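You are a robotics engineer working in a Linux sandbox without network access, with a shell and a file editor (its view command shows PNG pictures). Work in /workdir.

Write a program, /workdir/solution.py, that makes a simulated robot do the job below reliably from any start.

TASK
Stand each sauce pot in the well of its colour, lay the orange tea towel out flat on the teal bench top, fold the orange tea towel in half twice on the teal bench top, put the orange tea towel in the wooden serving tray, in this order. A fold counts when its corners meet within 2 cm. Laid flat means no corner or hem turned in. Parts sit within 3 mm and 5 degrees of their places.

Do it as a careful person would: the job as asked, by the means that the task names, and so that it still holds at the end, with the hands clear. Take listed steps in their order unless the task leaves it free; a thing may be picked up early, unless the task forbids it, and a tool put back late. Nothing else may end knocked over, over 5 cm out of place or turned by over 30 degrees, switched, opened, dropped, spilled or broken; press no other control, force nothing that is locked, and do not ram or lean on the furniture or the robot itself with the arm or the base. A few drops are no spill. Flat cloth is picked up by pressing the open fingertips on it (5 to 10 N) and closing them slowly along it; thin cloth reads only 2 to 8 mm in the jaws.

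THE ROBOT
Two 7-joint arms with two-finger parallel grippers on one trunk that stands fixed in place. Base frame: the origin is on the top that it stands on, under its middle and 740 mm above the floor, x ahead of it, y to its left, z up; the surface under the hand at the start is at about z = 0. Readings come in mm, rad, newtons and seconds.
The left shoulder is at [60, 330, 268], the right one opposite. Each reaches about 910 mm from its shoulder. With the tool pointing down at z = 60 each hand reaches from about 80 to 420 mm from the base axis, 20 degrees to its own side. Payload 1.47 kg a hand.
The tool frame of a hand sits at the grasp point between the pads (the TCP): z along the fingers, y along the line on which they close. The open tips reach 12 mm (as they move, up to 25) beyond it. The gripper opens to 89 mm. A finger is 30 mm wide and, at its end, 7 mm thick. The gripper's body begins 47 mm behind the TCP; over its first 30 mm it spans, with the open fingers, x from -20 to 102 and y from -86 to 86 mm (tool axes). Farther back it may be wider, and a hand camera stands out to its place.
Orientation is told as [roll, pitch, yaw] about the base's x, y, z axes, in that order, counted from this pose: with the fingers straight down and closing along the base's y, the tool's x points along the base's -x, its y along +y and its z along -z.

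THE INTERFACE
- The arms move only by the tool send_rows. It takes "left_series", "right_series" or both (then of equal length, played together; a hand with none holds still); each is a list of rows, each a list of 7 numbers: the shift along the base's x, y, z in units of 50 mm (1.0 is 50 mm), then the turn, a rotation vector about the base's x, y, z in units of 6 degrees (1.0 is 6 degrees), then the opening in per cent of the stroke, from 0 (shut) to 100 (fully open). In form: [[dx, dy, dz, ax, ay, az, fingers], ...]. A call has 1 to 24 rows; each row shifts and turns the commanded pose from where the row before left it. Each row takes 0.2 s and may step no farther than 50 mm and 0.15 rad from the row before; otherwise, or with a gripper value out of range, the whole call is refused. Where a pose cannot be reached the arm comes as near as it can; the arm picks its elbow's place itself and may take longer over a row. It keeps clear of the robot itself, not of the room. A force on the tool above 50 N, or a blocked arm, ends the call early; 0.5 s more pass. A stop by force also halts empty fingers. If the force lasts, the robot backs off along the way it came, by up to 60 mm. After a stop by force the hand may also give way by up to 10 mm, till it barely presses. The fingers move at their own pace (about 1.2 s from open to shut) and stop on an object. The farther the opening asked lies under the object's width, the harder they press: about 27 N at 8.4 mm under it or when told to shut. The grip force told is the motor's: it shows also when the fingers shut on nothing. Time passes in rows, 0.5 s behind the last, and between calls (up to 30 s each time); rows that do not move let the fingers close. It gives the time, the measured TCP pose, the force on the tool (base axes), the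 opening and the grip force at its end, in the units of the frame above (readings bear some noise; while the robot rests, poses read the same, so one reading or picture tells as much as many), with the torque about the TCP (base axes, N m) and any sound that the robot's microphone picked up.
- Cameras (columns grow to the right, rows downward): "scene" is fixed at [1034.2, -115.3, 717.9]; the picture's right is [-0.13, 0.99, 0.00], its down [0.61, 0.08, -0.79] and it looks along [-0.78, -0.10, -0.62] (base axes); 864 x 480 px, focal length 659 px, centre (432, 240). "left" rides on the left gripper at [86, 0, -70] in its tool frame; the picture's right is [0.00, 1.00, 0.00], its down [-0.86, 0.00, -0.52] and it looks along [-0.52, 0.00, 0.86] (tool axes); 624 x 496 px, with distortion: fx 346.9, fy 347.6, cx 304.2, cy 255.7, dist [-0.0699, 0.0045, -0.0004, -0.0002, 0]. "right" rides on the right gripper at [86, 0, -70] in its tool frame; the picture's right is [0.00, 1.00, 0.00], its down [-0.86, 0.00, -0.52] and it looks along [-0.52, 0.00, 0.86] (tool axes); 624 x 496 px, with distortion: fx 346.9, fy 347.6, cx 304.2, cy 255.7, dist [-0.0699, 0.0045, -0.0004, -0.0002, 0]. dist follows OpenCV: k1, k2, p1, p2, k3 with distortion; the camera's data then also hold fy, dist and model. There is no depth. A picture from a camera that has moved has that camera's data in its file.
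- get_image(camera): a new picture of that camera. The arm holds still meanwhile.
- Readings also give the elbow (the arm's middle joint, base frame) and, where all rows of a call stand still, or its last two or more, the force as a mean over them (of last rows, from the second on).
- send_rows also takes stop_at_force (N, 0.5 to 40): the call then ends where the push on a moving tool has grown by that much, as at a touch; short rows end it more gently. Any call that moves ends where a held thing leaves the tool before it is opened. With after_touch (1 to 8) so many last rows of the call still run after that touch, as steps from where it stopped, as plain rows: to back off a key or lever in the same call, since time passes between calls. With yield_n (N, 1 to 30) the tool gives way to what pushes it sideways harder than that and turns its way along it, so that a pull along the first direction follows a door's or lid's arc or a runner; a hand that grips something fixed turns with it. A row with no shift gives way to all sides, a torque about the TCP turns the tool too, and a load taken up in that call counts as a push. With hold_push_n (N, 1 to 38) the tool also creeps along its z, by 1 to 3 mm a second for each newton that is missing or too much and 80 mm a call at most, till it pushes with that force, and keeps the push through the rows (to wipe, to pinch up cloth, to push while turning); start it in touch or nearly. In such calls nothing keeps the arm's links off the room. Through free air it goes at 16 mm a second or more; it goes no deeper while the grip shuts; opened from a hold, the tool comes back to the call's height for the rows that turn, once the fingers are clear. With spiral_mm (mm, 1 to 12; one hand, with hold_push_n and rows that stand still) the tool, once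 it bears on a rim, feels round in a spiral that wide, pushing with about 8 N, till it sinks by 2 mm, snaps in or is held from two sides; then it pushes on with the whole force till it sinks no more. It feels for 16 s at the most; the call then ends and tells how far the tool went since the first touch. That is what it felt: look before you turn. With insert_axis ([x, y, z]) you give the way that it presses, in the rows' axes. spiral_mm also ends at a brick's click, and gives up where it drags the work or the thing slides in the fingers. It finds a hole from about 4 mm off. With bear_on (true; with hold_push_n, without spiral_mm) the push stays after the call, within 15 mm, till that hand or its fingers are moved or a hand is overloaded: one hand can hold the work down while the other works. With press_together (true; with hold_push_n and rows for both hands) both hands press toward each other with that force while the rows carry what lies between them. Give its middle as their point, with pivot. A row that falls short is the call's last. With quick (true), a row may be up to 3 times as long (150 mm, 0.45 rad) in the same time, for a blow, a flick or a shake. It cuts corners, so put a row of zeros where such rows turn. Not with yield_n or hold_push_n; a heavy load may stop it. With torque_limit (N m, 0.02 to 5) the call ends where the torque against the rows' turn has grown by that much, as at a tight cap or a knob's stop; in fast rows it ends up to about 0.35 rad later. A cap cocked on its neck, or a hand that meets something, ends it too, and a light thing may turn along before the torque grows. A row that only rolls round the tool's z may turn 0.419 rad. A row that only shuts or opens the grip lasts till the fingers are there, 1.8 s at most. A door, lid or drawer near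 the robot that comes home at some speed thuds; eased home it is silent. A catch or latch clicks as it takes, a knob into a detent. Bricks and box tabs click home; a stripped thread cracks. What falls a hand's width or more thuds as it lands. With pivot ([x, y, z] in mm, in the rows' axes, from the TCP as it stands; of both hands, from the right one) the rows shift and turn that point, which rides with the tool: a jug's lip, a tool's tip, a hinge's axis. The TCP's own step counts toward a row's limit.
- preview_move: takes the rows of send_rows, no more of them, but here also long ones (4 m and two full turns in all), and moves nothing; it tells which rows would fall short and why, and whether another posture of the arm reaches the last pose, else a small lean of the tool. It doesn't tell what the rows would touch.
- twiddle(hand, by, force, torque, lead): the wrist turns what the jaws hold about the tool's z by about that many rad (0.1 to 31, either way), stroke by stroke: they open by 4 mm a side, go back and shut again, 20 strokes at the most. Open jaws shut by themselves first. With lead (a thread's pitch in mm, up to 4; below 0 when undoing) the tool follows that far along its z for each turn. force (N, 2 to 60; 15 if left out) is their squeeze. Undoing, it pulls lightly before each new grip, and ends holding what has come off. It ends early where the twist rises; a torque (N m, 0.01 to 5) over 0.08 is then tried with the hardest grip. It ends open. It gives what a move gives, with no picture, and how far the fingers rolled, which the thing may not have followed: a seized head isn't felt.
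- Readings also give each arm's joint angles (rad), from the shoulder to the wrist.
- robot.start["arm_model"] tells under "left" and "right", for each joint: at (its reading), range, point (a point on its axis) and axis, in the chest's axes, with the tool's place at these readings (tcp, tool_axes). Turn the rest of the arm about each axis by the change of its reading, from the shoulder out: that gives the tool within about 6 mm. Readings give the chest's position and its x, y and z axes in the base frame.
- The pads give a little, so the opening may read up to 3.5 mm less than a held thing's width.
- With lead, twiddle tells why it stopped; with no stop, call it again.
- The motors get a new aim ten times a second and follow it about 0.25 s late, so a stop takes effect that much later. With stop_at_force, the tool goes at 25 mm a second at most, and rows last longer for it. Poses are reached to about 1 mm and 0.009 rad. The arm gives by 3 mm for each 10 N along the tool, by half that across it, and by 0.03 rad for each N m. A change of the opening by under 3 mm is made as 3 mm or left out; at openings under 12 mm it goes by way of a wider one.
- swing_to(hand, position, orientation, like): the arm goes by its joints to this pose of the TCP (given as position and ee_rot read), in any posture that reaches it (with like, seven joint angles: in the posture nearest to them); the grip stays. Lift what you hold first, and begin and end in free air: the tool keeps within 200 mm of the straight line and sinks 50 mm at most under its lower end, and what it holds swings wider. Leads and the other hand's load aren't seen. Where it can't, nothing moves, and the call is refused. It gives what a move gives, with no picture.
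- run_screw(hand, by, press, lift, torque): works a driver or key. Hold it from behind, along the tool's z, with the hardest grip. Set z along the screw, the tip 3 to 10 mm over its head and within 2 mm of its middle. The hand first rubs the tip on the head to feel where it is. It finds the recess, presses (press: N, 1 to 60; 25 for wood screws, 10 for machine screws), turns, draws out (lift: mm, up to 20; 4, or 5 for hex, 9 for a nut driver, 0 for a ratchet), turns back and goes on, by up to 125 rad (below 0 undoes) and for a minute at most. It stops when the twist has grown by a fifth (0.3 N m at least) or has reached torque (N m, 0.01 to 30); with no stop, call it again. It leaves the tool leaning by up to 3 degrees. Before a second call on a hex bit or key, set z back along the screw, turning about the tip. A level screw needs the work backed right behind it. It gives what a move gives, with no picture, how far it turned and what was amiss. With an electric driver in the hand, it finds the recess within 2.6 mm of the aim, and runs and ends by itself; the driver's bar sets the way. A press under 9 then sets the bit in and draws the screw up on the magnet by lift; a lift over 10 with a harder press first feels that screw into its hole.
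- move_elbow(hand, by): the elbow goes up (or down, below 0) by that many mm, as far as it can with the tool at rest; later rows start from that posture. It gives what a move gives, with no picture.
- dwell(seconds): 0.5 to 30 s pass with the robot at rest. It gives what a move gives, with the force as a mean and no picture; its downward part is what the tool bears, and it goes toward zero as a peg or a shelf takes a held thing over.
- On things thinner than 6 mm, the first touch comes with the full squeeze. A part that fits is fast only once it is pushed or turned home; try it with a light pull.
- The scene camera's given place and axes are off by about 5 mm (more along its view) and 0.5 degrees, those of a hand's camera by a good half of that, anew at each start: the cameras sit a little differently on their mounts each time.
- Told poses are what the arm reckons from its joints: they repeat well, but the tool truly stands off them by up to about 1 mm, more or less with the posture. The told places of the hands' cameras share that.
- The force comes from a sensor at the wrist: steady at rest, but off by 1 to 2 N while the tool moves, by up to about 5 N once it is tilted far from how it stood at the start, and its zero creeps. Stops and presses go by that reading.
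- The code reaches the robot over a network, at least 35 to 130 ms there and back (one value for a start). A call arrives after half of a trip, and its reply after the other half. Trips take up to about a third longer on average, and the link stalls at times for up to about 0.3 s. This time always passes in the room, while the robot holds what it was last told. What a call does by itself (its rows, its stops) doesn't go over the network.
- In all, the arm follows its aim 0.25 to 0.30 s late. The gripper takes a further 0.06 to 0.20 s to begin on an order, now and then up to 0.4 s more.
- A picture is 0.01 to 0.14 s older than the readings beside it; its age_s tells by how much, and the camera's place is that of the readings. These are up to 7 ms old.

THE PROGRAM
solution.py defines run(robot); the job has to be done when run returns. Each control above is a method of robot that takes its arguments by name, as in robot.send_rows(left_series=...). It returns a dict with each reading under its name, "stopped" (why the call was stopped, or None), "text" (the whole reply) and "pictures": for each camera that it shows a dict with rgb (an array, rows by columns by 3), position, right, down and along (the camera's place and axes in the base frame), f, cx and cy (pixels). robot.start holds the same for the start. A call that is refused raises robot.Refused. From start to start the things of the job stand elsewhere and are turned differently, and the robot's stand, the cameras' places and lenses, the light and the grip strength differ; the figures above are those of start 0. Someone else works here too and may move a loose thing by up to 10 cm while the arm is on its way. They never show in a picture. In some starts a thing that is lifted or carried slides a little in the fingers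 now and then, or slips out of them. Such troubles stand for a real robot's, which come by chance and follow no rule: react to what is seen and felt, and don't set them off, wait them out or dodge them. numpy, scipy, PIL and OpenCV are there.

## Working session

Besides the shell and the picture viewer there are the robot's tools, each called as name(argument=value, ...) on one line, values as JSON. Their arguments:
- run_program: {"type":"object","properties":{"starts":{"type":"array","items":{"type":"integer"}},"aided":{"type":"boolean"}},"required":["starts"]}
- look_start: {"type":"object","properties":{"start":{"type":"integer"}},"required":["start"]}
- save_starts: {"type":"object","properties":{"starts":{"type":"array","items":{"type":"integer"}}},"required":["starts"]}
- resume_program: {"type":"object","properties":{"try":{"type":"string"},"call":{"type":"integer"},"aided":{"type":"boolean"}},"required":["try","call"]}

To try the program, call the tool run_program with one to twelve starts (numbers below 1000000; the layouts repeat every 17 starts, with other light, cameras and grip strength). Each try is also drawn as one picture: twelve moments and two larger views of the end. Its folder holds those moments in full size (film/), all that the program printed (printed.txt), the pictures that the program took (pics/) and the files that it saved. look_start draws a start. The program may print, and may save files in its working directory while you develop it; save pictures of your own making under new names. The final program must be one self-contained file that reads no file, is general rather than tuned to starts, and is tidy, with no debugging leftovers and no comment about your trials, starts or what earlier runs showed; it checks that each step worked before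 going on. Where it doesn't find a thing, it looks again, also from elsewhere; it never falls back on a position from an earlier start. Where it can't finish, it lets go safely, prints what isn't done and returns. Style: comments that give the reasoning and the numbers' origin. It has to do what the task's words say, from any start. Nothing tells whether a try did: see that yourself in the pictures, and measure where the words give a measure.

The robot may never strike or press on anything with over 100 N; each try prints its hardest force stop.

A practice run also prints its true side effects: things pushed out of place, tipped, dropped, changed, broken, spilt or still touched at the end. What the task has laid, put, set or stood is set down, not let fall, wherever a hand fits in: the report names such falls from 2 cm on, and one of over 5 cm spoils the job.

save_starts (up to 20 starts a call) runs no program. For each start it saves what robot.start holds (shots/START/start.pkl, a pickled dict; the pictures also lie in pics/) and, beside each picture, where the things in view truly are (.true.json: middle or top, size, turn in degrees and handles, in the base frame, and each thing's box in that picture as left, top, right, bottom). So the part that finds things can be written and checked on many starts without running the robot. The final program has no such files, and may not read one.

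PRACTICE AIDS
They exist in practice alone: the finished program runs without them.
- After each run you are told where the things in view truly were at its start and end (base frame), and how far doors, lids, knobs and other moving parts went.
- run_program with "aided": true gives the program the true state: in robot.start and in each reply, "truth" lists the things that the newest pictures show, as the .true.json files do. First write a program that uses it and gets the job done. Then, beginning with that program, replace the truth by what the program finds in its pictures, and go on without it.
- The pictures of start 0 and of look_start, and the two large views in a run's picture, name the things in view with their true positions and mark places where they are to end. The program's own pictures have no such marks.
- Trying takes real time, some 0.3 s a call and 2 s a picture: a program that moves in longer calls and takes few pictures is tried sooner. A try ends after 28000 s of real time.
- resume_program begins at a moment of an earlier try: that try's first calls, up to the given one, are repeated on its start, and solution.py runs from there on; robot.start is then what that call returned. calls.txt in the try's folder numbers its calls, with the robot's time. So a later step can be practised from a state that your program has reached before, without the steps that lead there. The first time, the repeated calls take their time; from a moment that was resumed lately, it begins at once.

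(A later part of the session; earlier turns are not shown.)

```bash
cd /workdir; cat dev/p1t_see.py; cat dev/dbg.py dev/e4.py dev/x1.py dev/cv1.py
```

```text
# --------------------------------------------------------- finding the towel

# Measured in pictures of the towel lying flat: its sides, and how far inside a long and
# a short hem a pale stripe runs.
LONG, SHORT = 400.0, 280.0
STRIPE_IN, STRIPE_PITCH = (19.5, 39.0), 39.0

# The sides point away from the corner; the cloth lies anticlockwise from the first.
Corner = namedtuple("Corner", "place sides angle crooked")
Hem = namedtuple("Hem", "marks first last score")   # the axes there: along it, and inward
Tip = namedtuple("Tip", "place spot plain corner")   # where to pinch it; in plain view; a true corner


def disc(radius):
    return cv2.getStructuringElement(cv2.MORPH_ELLIPSE, (2 * radius + 1,) * 2)


def line_through(points):
    """A point on the best line, and its direction from the first point to the last."""
    way = np.linalg.svd(points - points.mean(axis=0))[2][0]
    return points.mean(axis=0), way * np.sign(way @ (points[-1] - points[0]))


def crossing(p, a, q, b):
    return p + a * np.linalg.lstsq(np.c_[a, -b], q - p, rcond=None)[0][0]


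def find_heap(views, bench, tray):
    """The crumpled towel as two posts to keep off, a wide low and a narrow high one."""
    grid = Grid(bench.min(axis=0), bench.max(axis=0), 4.0)
    orange = (grid.share(views, "orange", 25.0) > 0.3) & (depth_in(tray.footprint, grid.xy) < -10)
    points = outline(ndimage.binary_opening(ndimage.binary_closing(orange, iterations=3), iterations=2))
    if len(points) < 40:
        return []
    middle, radius = cv2.minEnclosingCircle(grid.place(points[:, ::-1]).astype(np.float32))
    return [(*middle, 0.9 * radius, 0, 40), (*middle, 0.5 * radius, 0, 90)]


class Outline:
    """The towel's outline on the level z, within the polygon `region`, from one picture:
    a point every 2 mm, anticlockwise. `free` tells where bare bench shows just outside
    it, so that it is the cloth's edge there and not that of something hiding the cloth.
    Wood is close to the towel's colour: all that `tray` hides is left out, and without a
    tray to leave out, the towel is taken to lie on wood and only its orange counts."""

    def __init__(self, view, region, tray, z=2.0):
        self.view, self.region, self.z = view, region, z
        grid = Grid(region.min(axis=0), region.max(axis=0), 1.5)
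        allowed = depth_in(region, grid.xy) > 0
        if tray is not None:
            foot, eye = tray.footprint, view.origin
            tops = eye[:2] + (foot - eye[:2]) * (eye[2] - z) / (eye[2] - WALL_Z)
            allowed &= depth_in(cv2.convexHull(np.r_[foot, tops].astype(np.float32))[:, 0], grid.xy) < -6
        orange, cloth = (((view.sample(view.mask[m], at(grid.xy, z)) > 0.5) & allowed).astype(np.uint8)
                         for m in ("orange", "cloth"))
        orange = cv2.morphologyEx(orange, cv2.MORPH_OPEN, np.ones((2, 2), np.uint8)) & orange
        mask = cv2.morphologyEx(orange, cv2.MORPH_CLOSE, disc(6))
        if tray is not None:
            # The pale stripes count only beside orange: the arms have nearly their colour.
            cloth &= depth_in(region, grid.xy) > 10   # and so has the floor
            mask = cv2.morphologyEx(mask | cloth & cv2.dilate(orange, disc(9)), cv2.MORPH_CLOSE, disc(2))
        border = outline(cv2.morphologyEx(mask, cv2.MORPH_OPEN, disc(2)))
        self.found = len(border) > 60
        if not self.found:
            return
        self.cells = grid.xy[cv2.fillPoly(np.zeros_like(mask), [border], 1) > 0]
        self.share = len(self.cells) * grid.cell ** 2 / (LONG * SHORT)   # of the flat towel's area
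        self.middle = self.cells.mean(axis=0)
        points = ndimage.gaussian_filter1d(grid.place(border[:, ::-1]), 1.0, axis=0, mode="wrap")
        if cv2.contourArea(points.astype(np.float32), oriented=True) < 0:
            points = points[::-1]
        run = np.cumsum(np.linalg.norm(points - np.roll(points, 1, axis=0), axis=1))
        even = np.arange(0.0, run[-1], 2.0)
        points = np.stack([np.interp(even, run, c, period=run[-1]) for c in points.T], axis=1)
        along = np.roll(points, -2, axis=0) - np.roll(points, 2, axis=0)
        self.outward = -left_of(along) / np.maximum(np.linalg.norm(along, axis=1, keepdims=True), 1e-6)
        self.points = points + grid.cell / 2 * self.outward   # the border ran through the cells' middles
        teal = view.sample(view.mask["teal"], at(self.points + 6 * self.outward, z))
        self.free = ndimage.uniform_filter1d(teal, 7, mode="wrap") > 0.35

    def nearest(self, place):
        return int(np.linalg.norm(self.points - place, axis=1).argmin())

    def depth(self, place):
        """How far a place lies inside the outline; below 0 outside."""
        return cv2.pointPolygonTest(self.points.astype(np.float32), tuple(map(float, place)), True)

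    def stretch(self, i, first, last):
        """The outline from `first` to `last` mm past its point i; before it below 0."""
        return self.points[(i + np.linspace(first / 2, last / 2, 24).round().astype(int)) % len(self.points)]

    @cached_property
    def corners(self):
        """Where the outline turns outward by 35 degrees or more within 30 mm either way."""
        points, count = self.points, len(self.points)
        ahead, behind = (np.roll(points, k, axis=0) - points for k in (-15, 15))
        angles = np.degrees(np.arctan2(*behind.T[::-1]) - np.arctan2(*ahead.T[::-1])) % 360
        sharpest = ndimage.minimum_filter1d(angles, 25, mode="wrap")
        corners = []
        for i in np.nonzero((angles == sharpest) & (angles < 145))[0]:
            if self.free[(i + np.arange(-18, 19)) % count].mean() < 0.85:
                continue
            parts = self.stretch(i, 6, 52), self.stretch(i, -6, -52)
            (p, a), (q, b) = map(line_through, parts)
            meet = crossing(p, a, q, b)
            crooked = float(np.std(parts[0] @ left_of(a)) + np.std(parts[1] @ left_of(b)))
            corners.append(Corner(meet if dist(meet, points[i]) < 12 else points[i], (a, b),
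                                  (heading(b) - heading(a)) % 360, crooked))
        return corners

    @cached_property
    def box(self):
        """The tightest rectangle round it: middle, direction of the long side, size."""
        middle, size, yaw = cv2.minAreaRect(self.points.astype(np.float32))
        return np.array(middle), yaw + 90 * (size[0] < size[1]), np.array(sorted(size, reverse=True))

    @cached_property
    def frame(self):
        """That rectangle's corners, anticlockwise; the first two share a long side."""
        return rectangle(*self.box)

    @cached_property
    def spans(self):
        """The cloth's length and its width, each on seven lines spread over the rectangle."""
        middle, yaw, size = self.box
        local = (self.points - middle) @ direction([yaw, yaw + 90]).T
        return np.array([[np.ptp(local[np.abs(local[:, 1 - k] - line) < 2.5, k])
                          for line in np.linspace(-1, 1, 7) * max(size[1 - k] / 2 - 25, 0)] for k in (0, 1)])

    @cached_property
    def cuts(self):
        """How much of each corner is missing: how far the cloth stays from where its two
        sides would meet. Unlike the rectangle's corner, that holds for skewed cloth too."""
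        cuts = []
        for i in map(self.nearest, self.frame):
            meet = crossing(*line_through(self.stretch(i, 35, 110)), *line_through(self.stretch(i, -35, -110)))
            cuts.append(dist(meet, self.points[self.nearest(meet)]))
        return np.array(cuts)

    def axis(self, toward):
        """The direction of its length that points more or less that way."""
        return direction(self.box[1]) * np.copysign(1.0, direction(self.box[1]) @ toward)

    def end(self, way):
        """The middle of the side of its rectangle that faces `way`, on the cloth's edge."""
        middle = self.box[0]
        near = np.abs((self.points - middle) @ left_of(way)) < 15
        return middle + ((self.points[near] - middle) @ way).max() * way

    def hem_share(self, a, b, stripe_in):
        """How much of the outline from a anticlockwise to b is a true hem and not a fold,
        told by the pale stripe that runs `stripe_in` mm inside a hem."""
        i = self.nearest(a)
        part = self.stretch(i, 20, 2 * ((self.nearest(b) - i) % len(self.points)) - 20)
        inside = part[:, None] + np.outer(stripe_in + np.array([-2.5, 0, 2.5]), left_of(unit(b - a)))
        orange = self.view.sample(self.view.mask["orange"], at(inside, self.z))
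        return float((orange.min(axis=1) < 0.3).mean())

    def weave(self, origin, along, inward, turns, span, cell):
        """Fits the stripes of flat cloth in a patch beside a hem. The patch's `cell` is
        given along the hem and inward, from a corner or a stripe's end at `origin`. It may
        shift by `span` mm and turn. Returns the correlation, the origin and the turn."""
        u, v = Grid(*np.transpose(cell), 3.0).xy.reshape(-1, 2).T
        near = np.minimum(*(np.abs(x % STRIPE_PITCH - STRIPE_PITCH / 2) for x in (u + STRIPE_PITCH / 2, v)))
        stripes = (9.0 - near).clip(0, 6)   # 12 mm wide, and blurred
        stripes = unit(stripes - stripes.mean())
        shifts = Grid((-span, -span), (span + 1, span + 1), 2.0).xy.reshape(-1, 2)
        fits = []
        for turn in turns:
            axes = np.array([along, inward]) @ direction([turn, turn + 90])
            pale = self.view.sample(self.view.pale, at(origin + shifts[:, None] + np.c_[u, v] @ axes, self.z)).clip(0.5, 0.9)
            pale -= pale.mean(axis=1, keepdims=True)
            scores = pale @ stripes / (np.linalg.norm(pale, axis=1) + 0.2)
            fits.append((float(scores.max()), origin + shifts[scores.argmax()], axes))
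        return max(fits, key=lambda f: f[0])

    def face(self):
        """How well the stripes of one flat piece cover its rectangle, counted from a corner."""
        frame, cell = self.frame, [(10, side - 20) for side in self.box[2]]
        return max(self.weave(frame[k], unit(frame[k ^ 1] - frame[k]), unit(frame[3 - k] - frame[k]), (-2, 0, 2), 10, cell)[0]
                   for k in range(4))

    @cached_property
    def hems(self):
        """The long hems that start at a true corner, told from a fold's corner by the
        stripes, each followed from stripe to stripe as far as it lies flat and uncovered."""
        hems = []
        for corner in self.corners:
            a, b = corner.sides
            middle = heading(unit(a) + unit(b))
            fits = [self.weave(corner.place, *direction([middle - s, middle + s]), range(-15, 16, 5), 6, ((13, 62), (9, 50)))
                    for s in (45, -45)]
            score, origin, axes = max(fits, key=lambda f: f[0])
            if score < 0.72 or abs(corner.angle - 90) > 30:
                continue
            marks, first = [origin, origin + STRIPE_PITCH * axes[0]], axes
            while len(marks) < 10:
                fit, place, turned = self.weave(marks[-1] + STRIPE_PITCH * axes[0], *axes, (-6, -3, 0, 3, 6), 4, ((-26, 20), (8, 38)))
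                # Where the stripes run on beyond it, the line is no hem.
                if fit < 0.75 or self.weave(place, *turned, (0,), 0, ((-26, 20), (-38, -8)))[0] > 0.7:
                    break
                marks.append(place)
                axes = turned
            hems.append(Hem(np.array(marks), first, axes, score))
        return hems

    def tip(self, way, near=None):
        """The end that lies farthest along `way`, of those within 60 mm of `near` if that is
        given. It is pinched in the middle of the cloth 28 mm in. But a true corner that lies
        flat is pinched well inside its hems, which takes no other layer and kinks no edge."""
        astray = 0 if near is None else np.linalg.norm(self.points - near, axis=1) > 60
        i = (self.points @ way - 1e4 * astray).argmax()
        plain = self.free[(i + np.arange(-10, 11)) % len(self.free)].mean() > 0.6
        for hem in self.hems:
            if dist(hem.marks[0], self.points[i]) < 18:
                return Tip(self.points[i], hem.marks[0] + (42.0, 42.0) @ hem.first, plain, True)
        ring = self.cells[np.abs(np.linalg.norm(self.cells - self.points[i], axis=1) - 28) < 6]
        return Tip(self.points[i], ring.mean(axis=0) if len(ring) else self.middle, plain, False)

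    def bench_edge(self, guess):
        """The x of the bench's front edge beside the towel, or the guess if it does not show.
        The bench's side is teal too, so the camera must not have been beyond the edge."""
        grid = Grid((guess - 25, self.middle[1] - 160), (guess + 25, self.middle[1] + 160), 1.0)
        teal, orange = (self.view.sample(self.view.mask[m], at(grid.xy, 0.0)) for m in ("teal", "orange"))
        shown = self.view.sample(np.ones(self.view.rgb.shape[:2]), at(grid.xy, 0.0)).min(axis=0) > 0.9
        bare = shown & (teal[:8].min(axis=0) > 0.5) & (teal[-8:].max(axis=0) < 0.5) & (orange.max(axis=0) < 0.5)
        if bare.sum() < 40 or self.view.origin[0] > guess - 10:
            return guess
        return grid.xy[0, 0, 0] - 0.5 + float(np.median(teal[:, bare].sum(axis=0)))

    def still_fits(self, view):
        """Whether a later picture agrees with this outline to 10 mm, as far as it shows it. Seen
        aslant, cloth that stands up to 25 mm high covers some bench beyond its outline."""
        keep = self.free & (depth_in(self.region, self.points) > 20)
        inner, outer = (self.points[keep] + d * self.outward[keep] for d in (-12, 8))
        cloth, bench = view.mask["orange"], view.mask["teal"]
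        agree = view.sample(cloth, at(inner, self.z)).sum() + view.sample(bench, at(outer, 0.0)).sum()
        differ = (view.sample(bench, at(inner, self.z)).sum()
                  + np.min([view.sample(cloth, at(outer, z)) for z in (0.0, 25.0)], axis=0).sum())
        return differ < 0.15 * agree + 5

import time as _time, traceback as _tb
np.set_printoptions(precision=2, suppress=True, linewidth=200)
def _f(x):
    if isinstance(x, (float, np.floating)): return '%.3g' % x if abs(x) < 100 else '%.0f' % x
    if isinstance(x, np.ndarray):
        m = np.abs(x).max() if x.size else 0
        return str(np.round(x.astype(float), 2).tolist() if m < 5 else np.round(x.astype(float), 1).tolist() if m < 100 else np.round(x).astype(int).tolist()).replace(' ', '')
    if isinstance(x, (tuple, list)): return '(' + ' '.join(map(_f, x)) + ')'
    if isinstance(x, dict): return '{' + ' '.join(_f(np.array(v) if isinstance(v, list) else v) for v in x.values()) + '}'
    return str(x)
def LOG(*a):
    with open('log.txt', 'a') as f: print(*map(_f, a), file=f)
def truth(a, name):
    r = [x for x in a.now.get('truth') or [] if name in x['name']]
    return r[0] if r else None
def TRUE(a, name):
    t = truth(a, {'red': 'chilli', 'white': 'garlic', 'green': 'mint', 'yellow': 'mango'}.get(name, name))
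    return t and {k: v for k, v in t.items() if k in (('own_corners', 'lies_open', 'top_z') if name == 'towel' else ('centre', 'tilt'))}
def DEBUG_LOOK(a, cam='scene'):
    if a.aided: a.look(cam); LOG('  scene', '#%d' % a.pics, a.calls, TRUE(a, 'towel'), [a.opening(h) for h in HANDS])
def DEBUG_LIMIT(a):
    if a.now['time'] > T_LIMIT: raise TimeUp()
class TimeUp(BaseException): pass
T_LIMIT = 1150
def DEBUG_CORNERS(a, stage, history):
    t = truth(a, 'towel')
    if not (a.aided and t and stage >= 2 and history[-2:] != [stage] * 2): return
    C = np.array(t['own_corners'], float); mid = np.array(t['centre'][:2], float)
    groups = [C] if stage > 2 else [C[[0, 3]], C[[1, 2]]]
    LOG('SPREAD', stage, [round(max(dist(p, q) for p in g for q in g)) for g in groups], C)
    for g in groups:
        c = g.mean(axis=0); hand = a.nearer_hand(c)
        v = a.look_at(hand, c, 170.0)
        if v: LOG('  close', stage, '#%d' % a.pics, hand, TRUE(a, 'towel'))
class Dbg(TowelJob):
    calls = 0
    def note(self, reply):
        self.calls += 1
        if reply.get('stopped') and 'as was asked' not in reply['stopped']: LOG('   STOP', self.calls, reply['stopped'][:110])
        for h in HANDS:
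            if reply.get(h + '_elbow', [0])[0] < -100: LOG('   ELBOW', self.calls, h, np.array(reply[h + '_elbow']))
        return super().note(reply)
    def reaches(self, paths):
        self.calls += 1
        series = self.rows(paths, step=400.0, row_turn=1.5)
        try: text = self.robot.preview_move(**{h + "_series": r for h, r in series.items()})['text']
        except self.robot.Refused as e: text = 'short REFUSED ' + str(e)
        r = 'short' not in text
        if not r: LOG('   short', self.calls, [(h, q.p, q.yaw, q.lean) for h, p in paths.items() for q in [p if isinstance(p, Pose) else p[-1]]], text[:260].replace('\n', ' '))
        return r
    pics = 0
    def look(self, camera):
        self.pics += 1
        return super().look(camera)
    def travel(self, hand, goal, *a, **k):
        r = super().travel(hand, goal, *a, **k)
        if not r: LOG('   no travel', self.calls, hand, self.pose(hand).p, goal.p, goal.yaw, goal.lean)
        return r
    def move(self, paths, step=48.0, **o):
        r = super().move(paths, step, **o)
        for h, p in paths.items():
            g = p if isinstance(p, Pose) else p[-1]
            if not r and self.off(h, g) > 8: LOG('   OFF', self.calls, h, self.pose(h).p, g.p, g.yaw, g.lean)
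        return r
def main(robot, *steps):
    j = Dbg(robot); j.aided = bool(robot.start.get('truth'))
    try:
        for s in steps: s(j)
    except TimeUp: LOG('GIVEUP time')
    except GiveUp as e: LOG('GIVEUP', e); print('GIVEUP', e)
    except Exception: LOG(_tb.format_exc()); print(_tb.format_exc()[-300:])
    j.clear_hands()
    LOG('done', j.now['time'], _time.process_time())
real_run = run
def run(robot):
    j = Dbg(robot); j.aided = bool(robot.start.get('truth'))
    globals()['TowelJob'] = lambda robot: j
    try: real_run(robot)
    except TimeUp: LOG('GIVEUP time'); j.clear_hands()
    LOG('done', j.now['time'], _time.process_time())
def corners(j, tag='', cam='scene'):
    j.look(cam); t = truth(j, 'towel'); C = t and np.array(t['own_corners'])
    LOG('C', tag, '#%d' % j.pics, C, t and t['top_z'], 'spread', t and max(dist(a, b) for a in C for b in C), [j.opening(h) for h in HANDS], j.now['time'])
def exp(j):
    j.last_seen = j.middle
    LOG('fold', j.fold_across(j.see_towel(460., 5.)))
    seen = j.see_towel(330., 8.); LOG(j.is_folded(seen, 2)); corners(j, 'end')
def run(robot): guarded(robot, exp)
import sys,glob,re; sys.path.insert(0,'/workdir/dev')
from o1 import *
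def slant(view, a, b, back):
    axes = np.array([unit(b - a), back])
    places = at(a + Grid((0.2 * dist(a, b), 45), (0.8 * dist(a, b), 180), 2.0).xy @ axes, 3.0)
    pale = view.sample(view.pale, places).clip(0.5, 0.9)
    cloth = ndimage.binary_erosion(ndimage.binary_closing(view.sample(view.mask["orange"], places) > 0.5, disc(5)), disc(3))
    slope = (ndimage.gaussian_filter(pale, 1.5, (1, 0)) + 1j * ndimage.gaussian_filter(pale, 1.5, (0, 1)))[cloth]
    return float((np.abs(slope) ** 2 * np.sin(4 * np.angle(slope))).sum() / ((np.abs(slope) ** 2).sum() + 1e-3)), cloth.mean()
for d in sorted(glob.glob('/workdir/runs/%s*'%sys.argv[1])):
    L=open(d+'/log.txt').read().split('\n')
    F=sorted((f for f in glob.glob(d+'/pics/*.png') if '/000_' not in f),key=lambda f:int(f.split('/')[-1].split('_')[0]))
    for i,l in enumerate(L):
        if l.startswith('KEEP') and L[i-1].startswith('  pic'):
            way=int(l.split()[1]); p=L[i-1]
            f=F[int(re.search(r'#(\d+)',p).group(1))-1]; v=View(load(f))
            C=np.array(json.loads(re.search(r'(\[\[.*?\]\])',p).group(1)),float)[:,:2]
            a,b=C[C[:,1].argmax()],C[C[:,1].argmin()]; x=(a[0]+b[0])/2-way*10; a=np.array([x,a[1]]); b=np.array([x,b[1]])
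            e=next(k for k in range(i,len(L)) if L[k].startswith(('STATE','GIVEUP','done'))); q=max(k for k in range(e) if L[k].startswith('  pic '))
            K=any(x.startswith('FLATTEN next') for x in L[i:e])
            print(d[-2:],p.split()[4],way,l.split()[2],'%.2f %.2f'%slant(v,a,b,np.array([-way,0.])),'K' if K else '-',L[q].split()[5])
```

```bash
cd /workdir; python3 dev/sm.py 077; grep -n -B6 -A10 "FENCE" runs/077_start93/log.txt | cut -c1-260 | head -70; ls runs/077_start93
```

```text
84 (16) area[354,-356]|.21H+(.47)K-<35,35/45>|.69L+|.73L-<35,35/45>|.90d|.92d|.96d
   S1@499
   S2@546 (3 7) F lift11.6
   S2@594 F lift3.2|.26H|.33T+(.42)|.49L-<35,0/45>|.78d|.86d|.93d|.93d|.93?d|.94L+|.78L-<35,35/45>|.92d|.95d|.96d|.96d
   S1@1084
   S2@1134 (11 2) F lift5.1~ GIVEUP time 1214
85 (0) area[384,-403]|.17H|.28T+(.48)K-<15,35/45>|.76L+|.77L|.72d|.88d|.97?d
   S1@642
   S2@685 (7 7) F lift4.8
   S3@760 (17) C C C h5.1 land (18) END 860 {31 [[216,-30,7],[220,-16,18],[2 871
86 (1) area[358,-260]|.21H+(.54)K-<35,35/45>|.86d|.92d|.95d|.95d
   S1@388
   S2@430 (6 9) F lift4.4
   S3@503 (21) C C h5.2 land (20)|.23H+(.48)K-<35,35/45>|.39H+(.44)K-<35,35/45>|.68H+(.48)K-<35,35/45>|.85d|.94?d|.91?d|.88L-<35,35/45>|.87d GIVEUP time 1177
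87 (2) area[369,-364]|.23H+(.52)K-<25,35/45>|.88d|.88d|.90L+|.71L-<25,35/45>|.80d|.83d|.96d
   S1@567
   S2@610 (2 6) F lift6.8|.25H|.32T~+(.52)K-<25,35/45>|.56H+(.48)K-<25,35/45>|.88d|.92d|.97d
   S1@1037
   S2@1078 (2 3) F lift12.1
   S2@1124 F lift3.2 GIVEUP time 1188
88 (3) area[365,-367]|.25H+(.53)K-<25,35/45>|.91d|.93d|.94d|.95d
   S1@438
   S2@486 (6 12) F lift4.5|.26H+(.47)K-<25,35/45>|.74H+(.50)|.53H|.24H+(.46)K-<25,35/45>|.41H+(.51)K-<25,35/45>|.38H+(.36)|.38H+(.31) GIVEUP time 1203
90 (5) area[328,-242]|.27H+(.47)K-<35,35/45>|.40H+(.30)K-<35,35/45>|.35H+(.51)K-<35,35/45>|.39H+(.41)K-<35,35/45>|.38H+(.41)K-<35,35/45>|.41H+(.44)K-<35,35/45>|.34H+(.35)K-<35,35/45>|.34H+(.48)K-<35,35/45>|.40H+(.49)K-<35,35/45> GIVEUP time 1278
91 (6) area[358,-352]|.23H|.24T+(.49)K-<35,35/45>|.88d|.92d
   S1@431
   S2@475 (6 10) F lift4
   S3@549 (22) C C h5.6 land (22) END 642 {28 [[201,105,7],[206,124,16],[2 649
93 (8) ZZZZ!area[369,-381]|.26H+(.48)K-<25,35/45>|.79L-<25,35/45>|.70L+|.60L-<25,35/45>|.86d|.88d|.89L+|.70L-<25,35/45>|.84d|.91d|.92d|.96c
   S1@816
   S2@857 (8 13) F lift5.5
   S3@934 (15) C C C h4 land (13) END 1040 {23 [[155,173,12],[156,174,8],[ 1046
94 (9) area[365,-256]|.22H+(.52)K-<35,35/45>|.89d|.96d
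   S1@293
   S2@329 (4 4) F lift4.5
   S3@404 (24) C C C h5.1 land (24) END 506 {29 [[271,515,13],[280,509,8],[2 513
96 (11) area[372,-208]|.19H|.29T+(.51)K-<35,0/45>|.86?d|.93???d|.93d|.94c|.95c|.95d|.95?L+|.78L-<35,0/45>|.92d|.96d|.99c|1.00d|1.00c|1.00Lo-|.99c
   S1@752
   S2@794 (2 15) F lift3.1~
   S3@874 (29) C C h3.6 land (394)~|.22H+(.45)K-<35,35/45>|.90d|.88d GIVEUP time 1164
97 (12) area[325,-256]|.26H+(.42)|.46H|.30T+(.47)K-<35,35/45>|.65L+|.75L~|.73d|.89d|.96d|.95c|.96Lo-~|.84?d|.83d|.84L+|.73L-<35,35/45>|.88????d|.93?c|.93?H+(.52)K-<35,35/45>|.87????d|.94c|.94Lo-~|.82d|.82d|.83L+|.77L-<35,35/45>|.86?d GIVEUP time 1171
98 (13) area[306,-319]|.25H+(.34)K-<35,35/45>|.71L+|.69L-<35,0/45>|.93d
   S1@446
   S2@485 (3 5) F lift10.8
   S2@528 F lift3.6|.26H|.27T|.25T|.23T+(.51)K-<35,35/45>|.82d|.82d|.90d|.93?d|.96c
   S1@926
   S2@972 (5 18) F lift11.1
   S2@1015 F lift3.6
   S3@1076 (27) C C C h5.7 land GIVEUP time 1163
1-survey 16.8 [[-136,548],[-152,532],[-156,372],[-148,-736],[-132,-752],[-116,-756],[532,-748],[548,-732],[552,-216],[544,536],[532,548]] ([246,243] 71) ((425 -432 96.4 0 40) (425 -432 53.6 0 90)) ((red ([166,-582] 0)) (white ([301,-300] 0)) (green ([113,-31] 
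2-mount wells left 3 [-0.82,0.79,-1.68,-0.09,-0.1,-0.1] 0.567
3-   swivel right 1.73 0.382 0.1
4:   FENCE right -180 -232 [110,-42,213] [100,-31,213]
5-   no travel 36 right [112,-44,213] [100,-31,213] 180 [0.0,0.0]
6:   FENCE right -180 -217 [109,-42,213] [102,-36,213]
7-   no travel 37 right [112,-44,213] [102,-36,213] 205 [0.0,0.0]
8:   FENCE right -180 -249 [111,-42,213] [102,-24,213]
9-   no travel 38 right [112,-44,213] [102,-24,213] 150 [0.0,0.0]
10-mount pot right 3 [0.29,1.3,0.28,-0.06,0.01,0.01] 0.0792
11-relay red right [167,-585,56] 113 15 [176,-184,56] 232 55.6
12-take red right 1 [164,-585] [166,-582] {[164,-584,30] 0}
13-   no travel 50 right [164,-587,105] [176,-184,90] 232 [15.0,0.0]
14-lowered [0.21,-0.13,-0.16] [-0.7,1.2,3.5] False
15-survey 87.9 [[-136,548],[-152,532],[-156,372],[-148,-736],[-132,-752],[-116,-756],[532,-748],[548,-732],[552,-216],[544,536],[532,548]] ([246,246] 72) ((424 -432 96.8 0 40) (424 -432 53.8 0 90)) ((red ([164,-584] 0)) (white ([300,-301] 0)) (green ([111,-31]
16-   swivel right 30.9 1.28 0.834
17-shape red 0.0721 0.43 [167,-577,65] 0.0295 0.0342
18-inspect red right [164,-584] ([163,-584] None) {[164,-585,30] 0} 102
19-relay red right [165,-589,55] 112 30 [177,-182,55] 232 102
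20-take red right 1 [164,-585] [163,-584] {[164,-585,30] 0}
21-   swivel right 28.6 0.553 0.316
22-   swivel right 28.6 0.553 0.316
23-   swivel right 28.6 0.553 0.332
24:   FENCE right -35.7 -209 [166,-590,132] [177,-182,89]
25-   no travel 86 right [166,-590,103] [177,-182,89] 232 [30.0,0.0]
26-lowered [-0.05,-0.13,0.04] [-0.4,1.3,6.1] False
27-survey 136 [[-136,548],[-152,532],[-156,372],[-148,-736],[-132,-752],[-116,-756],[532,-748],[548,-732],[552,-216],[544,536],[532,548]] ([246,249] 71) ((424 -432 96.8 0 40) (424 -432 53.8 0 90)) ((red ([163,-584] 0)) (white ([300,-301] 0)) (green ([112,-31] 
28-shape red 0.0732 0.429 [162,-585,67] 0.219 0.221
29-inspect red right [163,-584] ([162,-584] None) {[163,-585,30] 0} 145
30-relay red right [160,-584,56] 162 -15 [173,-183,56] 102 145
31-take red right 1 [163,-584] [162,-584] {[163,-585,30] 0}
32-   STOP 120 stopped (right hand): the arm was blocked (forearm on something outside); the commanded pose is now the measur
33-   swivel right 29.2 0.0215 0.704
34-   swivel right 2.43 0.21 0.821
calls.txt
film
film.png
log.txt
pics
printed.txt
solution.py
```

```bash
cd /workdir; cat dev/p0_core.py
```

```text
import itertools
from collections import namedtuple
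from functools import cached_property

import cv2
import numpy as np
from scipy import ndimage, optimize, signal
from scipy.spatial.transform import Rotation

HANDS = ("left", "right")
UP = np.array([0.0, 0.0, 1.0])
TOOL_DOWN = np.diag([-1.0, 1.0, -1.0])   # tool axes at roll = pitch = yaw = 0
TEAL = np.array([0.345, 0.51, 0.51])     # the bench's colour in a neutral picture
STROKE = 89.0                            # mm between the fully open fingers


class GiveUp(Exception):
    """A step cannot be finished; the message says what is not done."""


# ----------------------------------------------------------------- geometry

def unit(v):
    return np.asarray(v, float) / max(np.linalg.norm(v), 1e-9)


def dist(a, b):
    return float(np.linalg.norm(np.subtract(a, b)))


def heading(v):
    return float(np.degrees(np.arctan2(v[1], v[0])))


def direction(degrees):
    return np.stack([np.cos(np.radians(degrees)), np.sin(np.radians(degrees))], axis=-1)


def left_of(v):
    return np.stack([-v[..., 1], v[..., 0]], axis=-1)


def wrap(degrees):
    return (degrees + 180.0) % 360.0 - 180.0


def at(xy, z):
    """Points from their x, y (any further coordinate is dropped) and a height."""
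    xy = np.asarray(xy, float)[..., :2]
    return np.concatenate([xy, np.broadcast_to(z, xy.shape[:-1])[..., None]], axis=-1)


def climb(score, start, span):
    """The best point of `score` within `span` of `start`, by ever finer grids."""
    square = np.array(list(itertools.product(range(-6, 7), repeat=2)), float)
    for step in (span / 6, span / 24, span / 96):
        places = start + step * square
        scores = score(places)
        start = places[scores.argmax()]
    return start, float(scores.max())


class Pose:
    """A tool pose: the TCP, the yaw and the lean, in degrees. The camera sits on the
    side opposite to direction(yaw) and looks that way. The lean tells how far the
    fingers point away from straight down: toward direction(yaw), and to its left."""

    def __init__(self, p, yaw, lean=(0.0, 0.0)):
        self.p, self.yaw, self.lean = np.array(p, float), float(yaw), np.array(lean, float)

    @classmethod
    def leaning(cls, p, yaw, level):
        """The same, with the lean given as a vector in the base's x and y."""
        return cls(p, yaw, (np.dot(level, direction(yaw)), np.dot(level, direction(yaw + 90))))

    @classmethod
    def of(cls, p, axes):
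        level = np.degrees(np.arccos(np.clip(-axes[2, 2], -1, 1))) * unit(axes[:2, 2])
        upright = (cls(p, 0.0, level).axes @ TOOL_DOWN).T @ axes
        return cls.leaning(p, heading(-upright[:2, 0]), level)

    @property
    def axes(self):
        tilt = Rotation.from_rotvec([self.lean[1], -self.lean[0], 0.0], degrees=True)
        return (Rotation.from_euler("z", self.yaw, degrees=True) * tilt).as_matrix() @ TOOL_DOWN

    def moved(self, shift):
        return Pose(self.p + shift, self.yaw, self.lean)

    def to(self, p):
        return Pose(p, self.yaw, self.lean)

    def toward(self, other, s):
        return Pose(self.p + s * (other.p - self.p), self.yaw + s * (other.yaw - self.yaw),
                    self.lean + s * (other.lean - self.lean))


class View:
    """One picture with its camera model."""

    def __init__(self, picture, mount=np.zeros(6)):
        self.picture = picture
        self.rgb = np.ascontiguousarray(picture["rgb"])
        told = np.array([picture[k] for k in ("right", "down", "along")], float).T
        # `mount` is how far the camera truly sits off its told place, in its own axes.
        self.origin = np.array(picture["position"], float) + told @ mount[:3]
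        self.axes = told @ Rotation.from_rotvec(mount[3:], degrees=True).as_matrix()
        self.K = np.array([[picture["f"], 0, picture["cx"]],
                           [0, picture.get("fy", picture["f"]), picture["cy"]], [0, 0, 1.0]])
        self.lens = np.array(picture.get("dist", np.zeros(5)), float)

    def project(self, points):
        """Pixels of base-frame points; far outside the picture for those not in front."""
        points = np.asarray(points, float)
        c = (points.reshape(-1, 3) - self.origin) @ self.axes
        x, y = (c[:, :2] / np.maximum(c[:, 2:], 1e-3)).T
        r2 = np.minimum(x * x + y * y, 3.0)   # the lens polynomial holds only in the picture
        k1, k2, p1, p2, k3 = self.lens[:5]
        radial = 1 + r2 * (k1 + r2 * (k2 + r2 * k3))
        u = x * radial + 2 * p1 * x * y + p2 * (r2 + 2 * x * x)
        v = y * radial + 2 * p2 * x * y + p1 * (r2 + 2 * y * y)
        pixels = np.c_[u, v] * self.K[[0, 1], [0, 1]] + self.K[:2, 2]
        pixels[c[:, 2] < 1] = -1e4
        return np.clip(pixels, -1e4, 1e4).reshape(points.shape[:-1] + (2,))

    def rays(self, pixels):
        flat = cv2.undistortPoints(np.asarray(pixels, float).reshape(-1, 1, 2), self.K, self.lens)
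        rays = np.c_[flat.reshape(-1, 2), np.ones(len(flat))] @ self.axes.T
        return rays / np.linalg.norm(rays, axis=1, keepdims=True)

    def on_level(self, pixels, z):
        """x, y where the pixels' rays meet the level plane at height z."""
        rays = self.rays(pixels)
        reach = (z - self.origin[2]) / np.minimum(rays[:, 2:], -1e-3)
        return (self.origin + rays * reach)[:, :2].reshape(np.shape(pixels))

    def sample(self, image, points):
        """The image's values at base-frame points; 0 outside the picture."""
        pixels = self.project(points).astype(np.float32)
        count = pixels.size // 2
        block = np.resize(pixels, (count // 1024 + 1, 1024, 2))   # remap limits a side's length
        values = cv2.remap(np.asarray(image, np.float32), block, None, cv2.INTER_LINEAR)
        return values.reshape(block.size // 2, -1)[:count].reshape(pixels.shape[:-1] + image.shape[2:])

    @cached_property
    def colour(self):
        """The picture, smoothed and scaled so that the bench has its usual teal:
        that takes out each camera's brightness and colour cast."""
        rgb = cv2.GaussianBlur(self.rgb.astype(np.float32) / 255.0, (0, 0), 0.7)
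        h, s, v = cv2.split(cv2.cvtColor(rgb, cv2.COLOR_RGB2HSV))
        bench = (h > 140) & (h < 220) & (s > 0.15) & (v > 0.25)
        if bench.mean() < 0.02:
            return rgb
        return rgb * (TEAL / np.median(rgb[bench], axis=0)).astype(np.float32)

    @cached_property
    def pale(self):
        """Blue over green: mango 0.4, towel 0.53, wood 0.72, the towel's stripes 0.87.
        Unlike the hue, that also holds where a bright picture's red is cut off."""
        return self.colour[..., 2] / np.maximum(self.colour[..., 1], 0.02)

    @cached_property
    def mask(self):
        """Pixels by material. Each limit lies between the hues of the balanced
        materials: chilli 5, towel 24, wood 33, mango 44, mint 109, bench 180."""
        h, s, v = cv2.split(cv2.cvtColor(self.colour, cv2.COLOR_RGB2HSV))
        dark = (s < 0.2) & (v < 0.36)
        return {"teal": (h > 150) & (h < 210) & (s > 0.14) & (v > 0.16),
                "red": ((h < 13) | (h > 345)) & (s > 0.42) & (v > 0.2),
                "yellow": (h > 38) & (h < 66) & (s > 0.46) & (v > 0.3),
                "green": (h > 90) & (h < 135) & (s > 0.28) & (v > 0.18),
                "white": (s < 0.13) & (v > 0.48),
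                "wood": (h > 27) & (h < 38) & (s > 0.33) & (s < 0.56) & (v > 0.2),
                "orange": (h > 13) & (v > 0.2) & ((h < 29) & (s > 0.5) | (h < 41) & (np.abs(self.pale - 0.55) < 0.08)),
                "cloth": (self.colour[..., 0] > self.colour[..., 1] - 0.04) & (v > 0.25) & ~dark,
                "dark": dark}


# ------------------------------------------------------------------- motion

def row(a, b, gap):
    """The row from one pose to another, in the interface's units."""
    turn = Rotation.from_matrix(b.axes @ a.axes.T).as_rotvec(degrees=True)
    return np.r_[(b.p - a.p) / 50.0, turn / 6.0, np.clip(100.0 * gap / STROKE, 0.0, 100.0)].round(6).tolist()


class Chain:
    """One arm's joints, from arm_model. The robot follows rows with the least turn of
    its joints, so that the elbow drifts aside; the same rule here foretells where to."""

    def __init__(self, model, chest):
        self.points, self.axes = chest + model["point"], np.array(model["axis"])
        self.zero, self.range = np.array(model["at"]), np.array(model["range"])
        self.tcp, self.tool = chest + model["tcp"], np.array(model["tool_axes"]).T

    def state(self, joints):
        """A point on each joint's axis, these axes, the TCP and the tool's axes."""
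        turn, shift, points, axes = np.eye(3), np.zeros(3), [], []
        for point, axis, angle in zip(self.points, self.axes, joints - self.zero):
            points.append(turn @ point + shift)
            axes.append(turn @ axis)
            step = cv2.Rodrigues(axis * angle)[0]
            turn, shift = turn @ step, shift + turn @ (point - step @ point)
        return np.array(points), np.array(axes), turn @ self.tcp + shift, turn @ self.tool

    def solve(self, joints, p, tool):
        """The nearest joints for a tool pose close by, and the way in which they can
        turn without moving the tool. 300 mm count as much as a radian."""
        for _ in range(2):
            points, axes, tcp, now = self.state(joints)
            rates = np.c_[np.cross(axes, tcp - points) / 300, axes].T
            error = np.r_[(p - tcp) / 300, cv2.Rodrigues(tool @ now.T)[0][:, 0]]
            joints = joints + rates.T @ np.linalg.solve(rates @ rates.T + 1e-4 * np.eye(6), error)
        return joints, np.linalg.svd(rates)[2][6]

    def follow(self, joints, poses):
        track = [joints]
        for pose in poses:
            track.append(self.solve(track[-1], pose.p, pose.axes)[0])
        return np.array(track)

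    def swivels(self, joints, stray):
        """Other postures with the same tool pose, as far as a swing by the joints takes
        the tool no more than `stray` mm off its place."""
        held = self.state(joints)[2:]
        for sign in (1, -1):
            there, free = self.solve(joints, *held)
            way = sign * free
            for _ in range(6):
                there, free = self.solve(there + 0.25 * way, *held)
                way = free * np.sign(free @ way)
                if dist(self.state((joints + there) / 2)[2], held[0]) > stray:
                    break
                yield there


class Arms:
    """Both arms: keeps the latest readings and turns way points into rows."""

    def __init__(self, robot):
        self.robot, self.now = robot, robot.start
        model = robot.start["arm_model"]
        chest = np.array(robot.start["chest position"], float)
        self.chain = {h: Chain(model[h], chest) for h in HANDS}
        self.shoulder = {h: self.chain[h].points[0] for h in HANDS}
        # The two arms count their joints about the upright in opposite senses.
        self.sense = {h: np.sign(model[h]["axis"][0][2]) for h in HANDS}
        self.gap = {h: float(robot.start[h + "_opening"]) for h in HANDS}
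        self.mount = {camera: np.zeros(6) for camera in HANDS + ("scene",)}

    def note(self, reply):
        self.now = {**self.now, **reply}
        return reply

    def bearing(self, hand, p):
        return heading(np.subtract(p[:2], self.shoulder[hand][:2]))

    def twist(self, hand, pose):
        """The wrist's turn from the middle of its range, where the camera is on the
        side away from the shoulder. The joint ends at 175 degrees either way."""
        return wrap(pose.yaw - self.bearing(hand, pose.p) - 180.0)

    def unwound(self, hand, pose):
        """The pose with its yaw counted from that middle: between two such yaws the wrist
        does not cross its stop."""
        return Pose(pose.p, self.bearing(hand, pose.p) + 180.0 + self.twist(hand, pose), pose.lean)

    def pose(self, hand):
        """The measured pose, its yaw counted on through the wrist joint's turn."""
        axes = Rotation.from_euler("xyz", self.now[hand + "_ee_rot"]).as_matrix() @ TOOL_DOWN
        pose = Pose.of(self.now[hand + "_position"], axes)
        joint = -self.sense[hand] * np.degrees(self.joints(hand)[6])
        near = self.bearing(hand, pose.p) + 180.0 + joint
        pose.yaw = near + wrap(pose.yaw - near)
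        return pose

    def joints(self, hand):
        return np.array(self.now[hand + "_joint angles"], float)

    def opening(self, hand):
        return float(self.now[hand + "_opening"])

    def force(self, hand):
        return np.array(self.now[hand + "_contact_force"], float)

    def wrench(self, hand):
        return np.array([self.now[hand + "_contact_force"], self.now[hand + "_torque"]], float)

    def rows(self, paths, step, row_turn=0.14):
        """Rows through the way points, the hands keeping in time with each other; the
        interface allows 50 mm and 0.15 rad a row."""
        paths = {h: [p] if isinstance(p, Pose) else list(p) for h, p in paths.items()}
        here = {h: self.pose(h) for h in paths}
        series = {h: [] for h in paths}
        for k in range(max(map(len, paths.values()), default=0)):
            there, count = {}, 1
            for h, path in paths.items():
                goal = there[h] = self.unwound(h, path[min(k, len(path) - 1)])
                turn = np.radians(np.hypot(goal.yaw - here[h].yaw, dist(goal.lean, here[h].lean)))
                count = max(count, int(np.ceil(dist(goal.p, here[h].p) / step)),
                            int(np.ceil(turn / row_turn)))
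            for h in paths:
                way = [here[h].toward(there[h], s) for s in np.linspace(0, 1, count + 1)]
                series[h] += [row(a, b, self.gap[h]) for a, b in zip(way, way[1:])]
            here = there
        return series

    def send(self, series, **options):
        """Plays rows, 24 to a call; returns why they were stopped, or None."""
        for k in range(0, max(map(len, series.values()), default=0), 24):
            part = {h + "_series": rows[k:k + 24] for h, rows in series.items()}
            stopped = self.note(self.robot.send_rows(**part, **options))["stopped"]
            if stopped:
                return stopped
        return None

    def move(self, paths, step=48.0, **options):
        return self.send(self.rows(paths, step), **options)

    def reaches(self, paths):
        """Asks the robot whether it could follow these way points from where it is."""
        series = self.rows(paths, step=400.0, row_turn=1.5)
        try:
            reply = self.robot.preview_move(**{h + "_series": r for h, r in series.items()})
        except self.robot.Refused:
            return False
        return "short" not in reply["text"]

    def off(self, hand, goal):
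        """How far the hand is from a pose, in mm; a degree counts as a millimetre."""
        here = self.pose(hand)
        turn = Rotation.from_matrix(goal.axes @ here.axes.T).magnitude()
        return dist(here.p, goal.p) + float(np.degrees(turn))

    def settle(self, hand, goal):
        """A move ends up to 1 mm off its aim; a short step takes most of that out."""
        for _ in range(2):
            if self.off(hand, goal) > 0.6:
                self.move({hand: goal})

    def grip(self, gaps):
        self.gap.update(gaps)
        return self.send({h: [row(self.pose(h), self.pose(h), gap)] for h, gap in gaps.items()})

    def look(self, camera):
        reply = self.note(self.robot.get_image(camera=camera))
        return View(reply["pictures"][camera], self.mount[camera])

    def swing(self, hand, pose, like=None):
        """Goes by the joints, by default to a plain posture: elbow up, wrist near its
        middle. Tells whether the robot did so."""
        if like is None:
            turn = self.sense[hand] * np.radians([self.bearing(hand, pose.p), -self.twist(hand, pose)])
            like = [turn[0], -0.2, 0.0, 1.9, 0.0, 1.4, turn[1]]
        angles = Rotation.from_matrix(pose.axes @ TOOL_DOWN.T).as_euler("xyz")
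        try:
            reply = self.robot.swing_to(hand=hand, position=pose.p.tolist(),
                                        orientation=angles.tolist(), like=[float(a) for a in like])
        except self.robot.Refused:
            return False
        return not self.note(reply)["stopped"]
```

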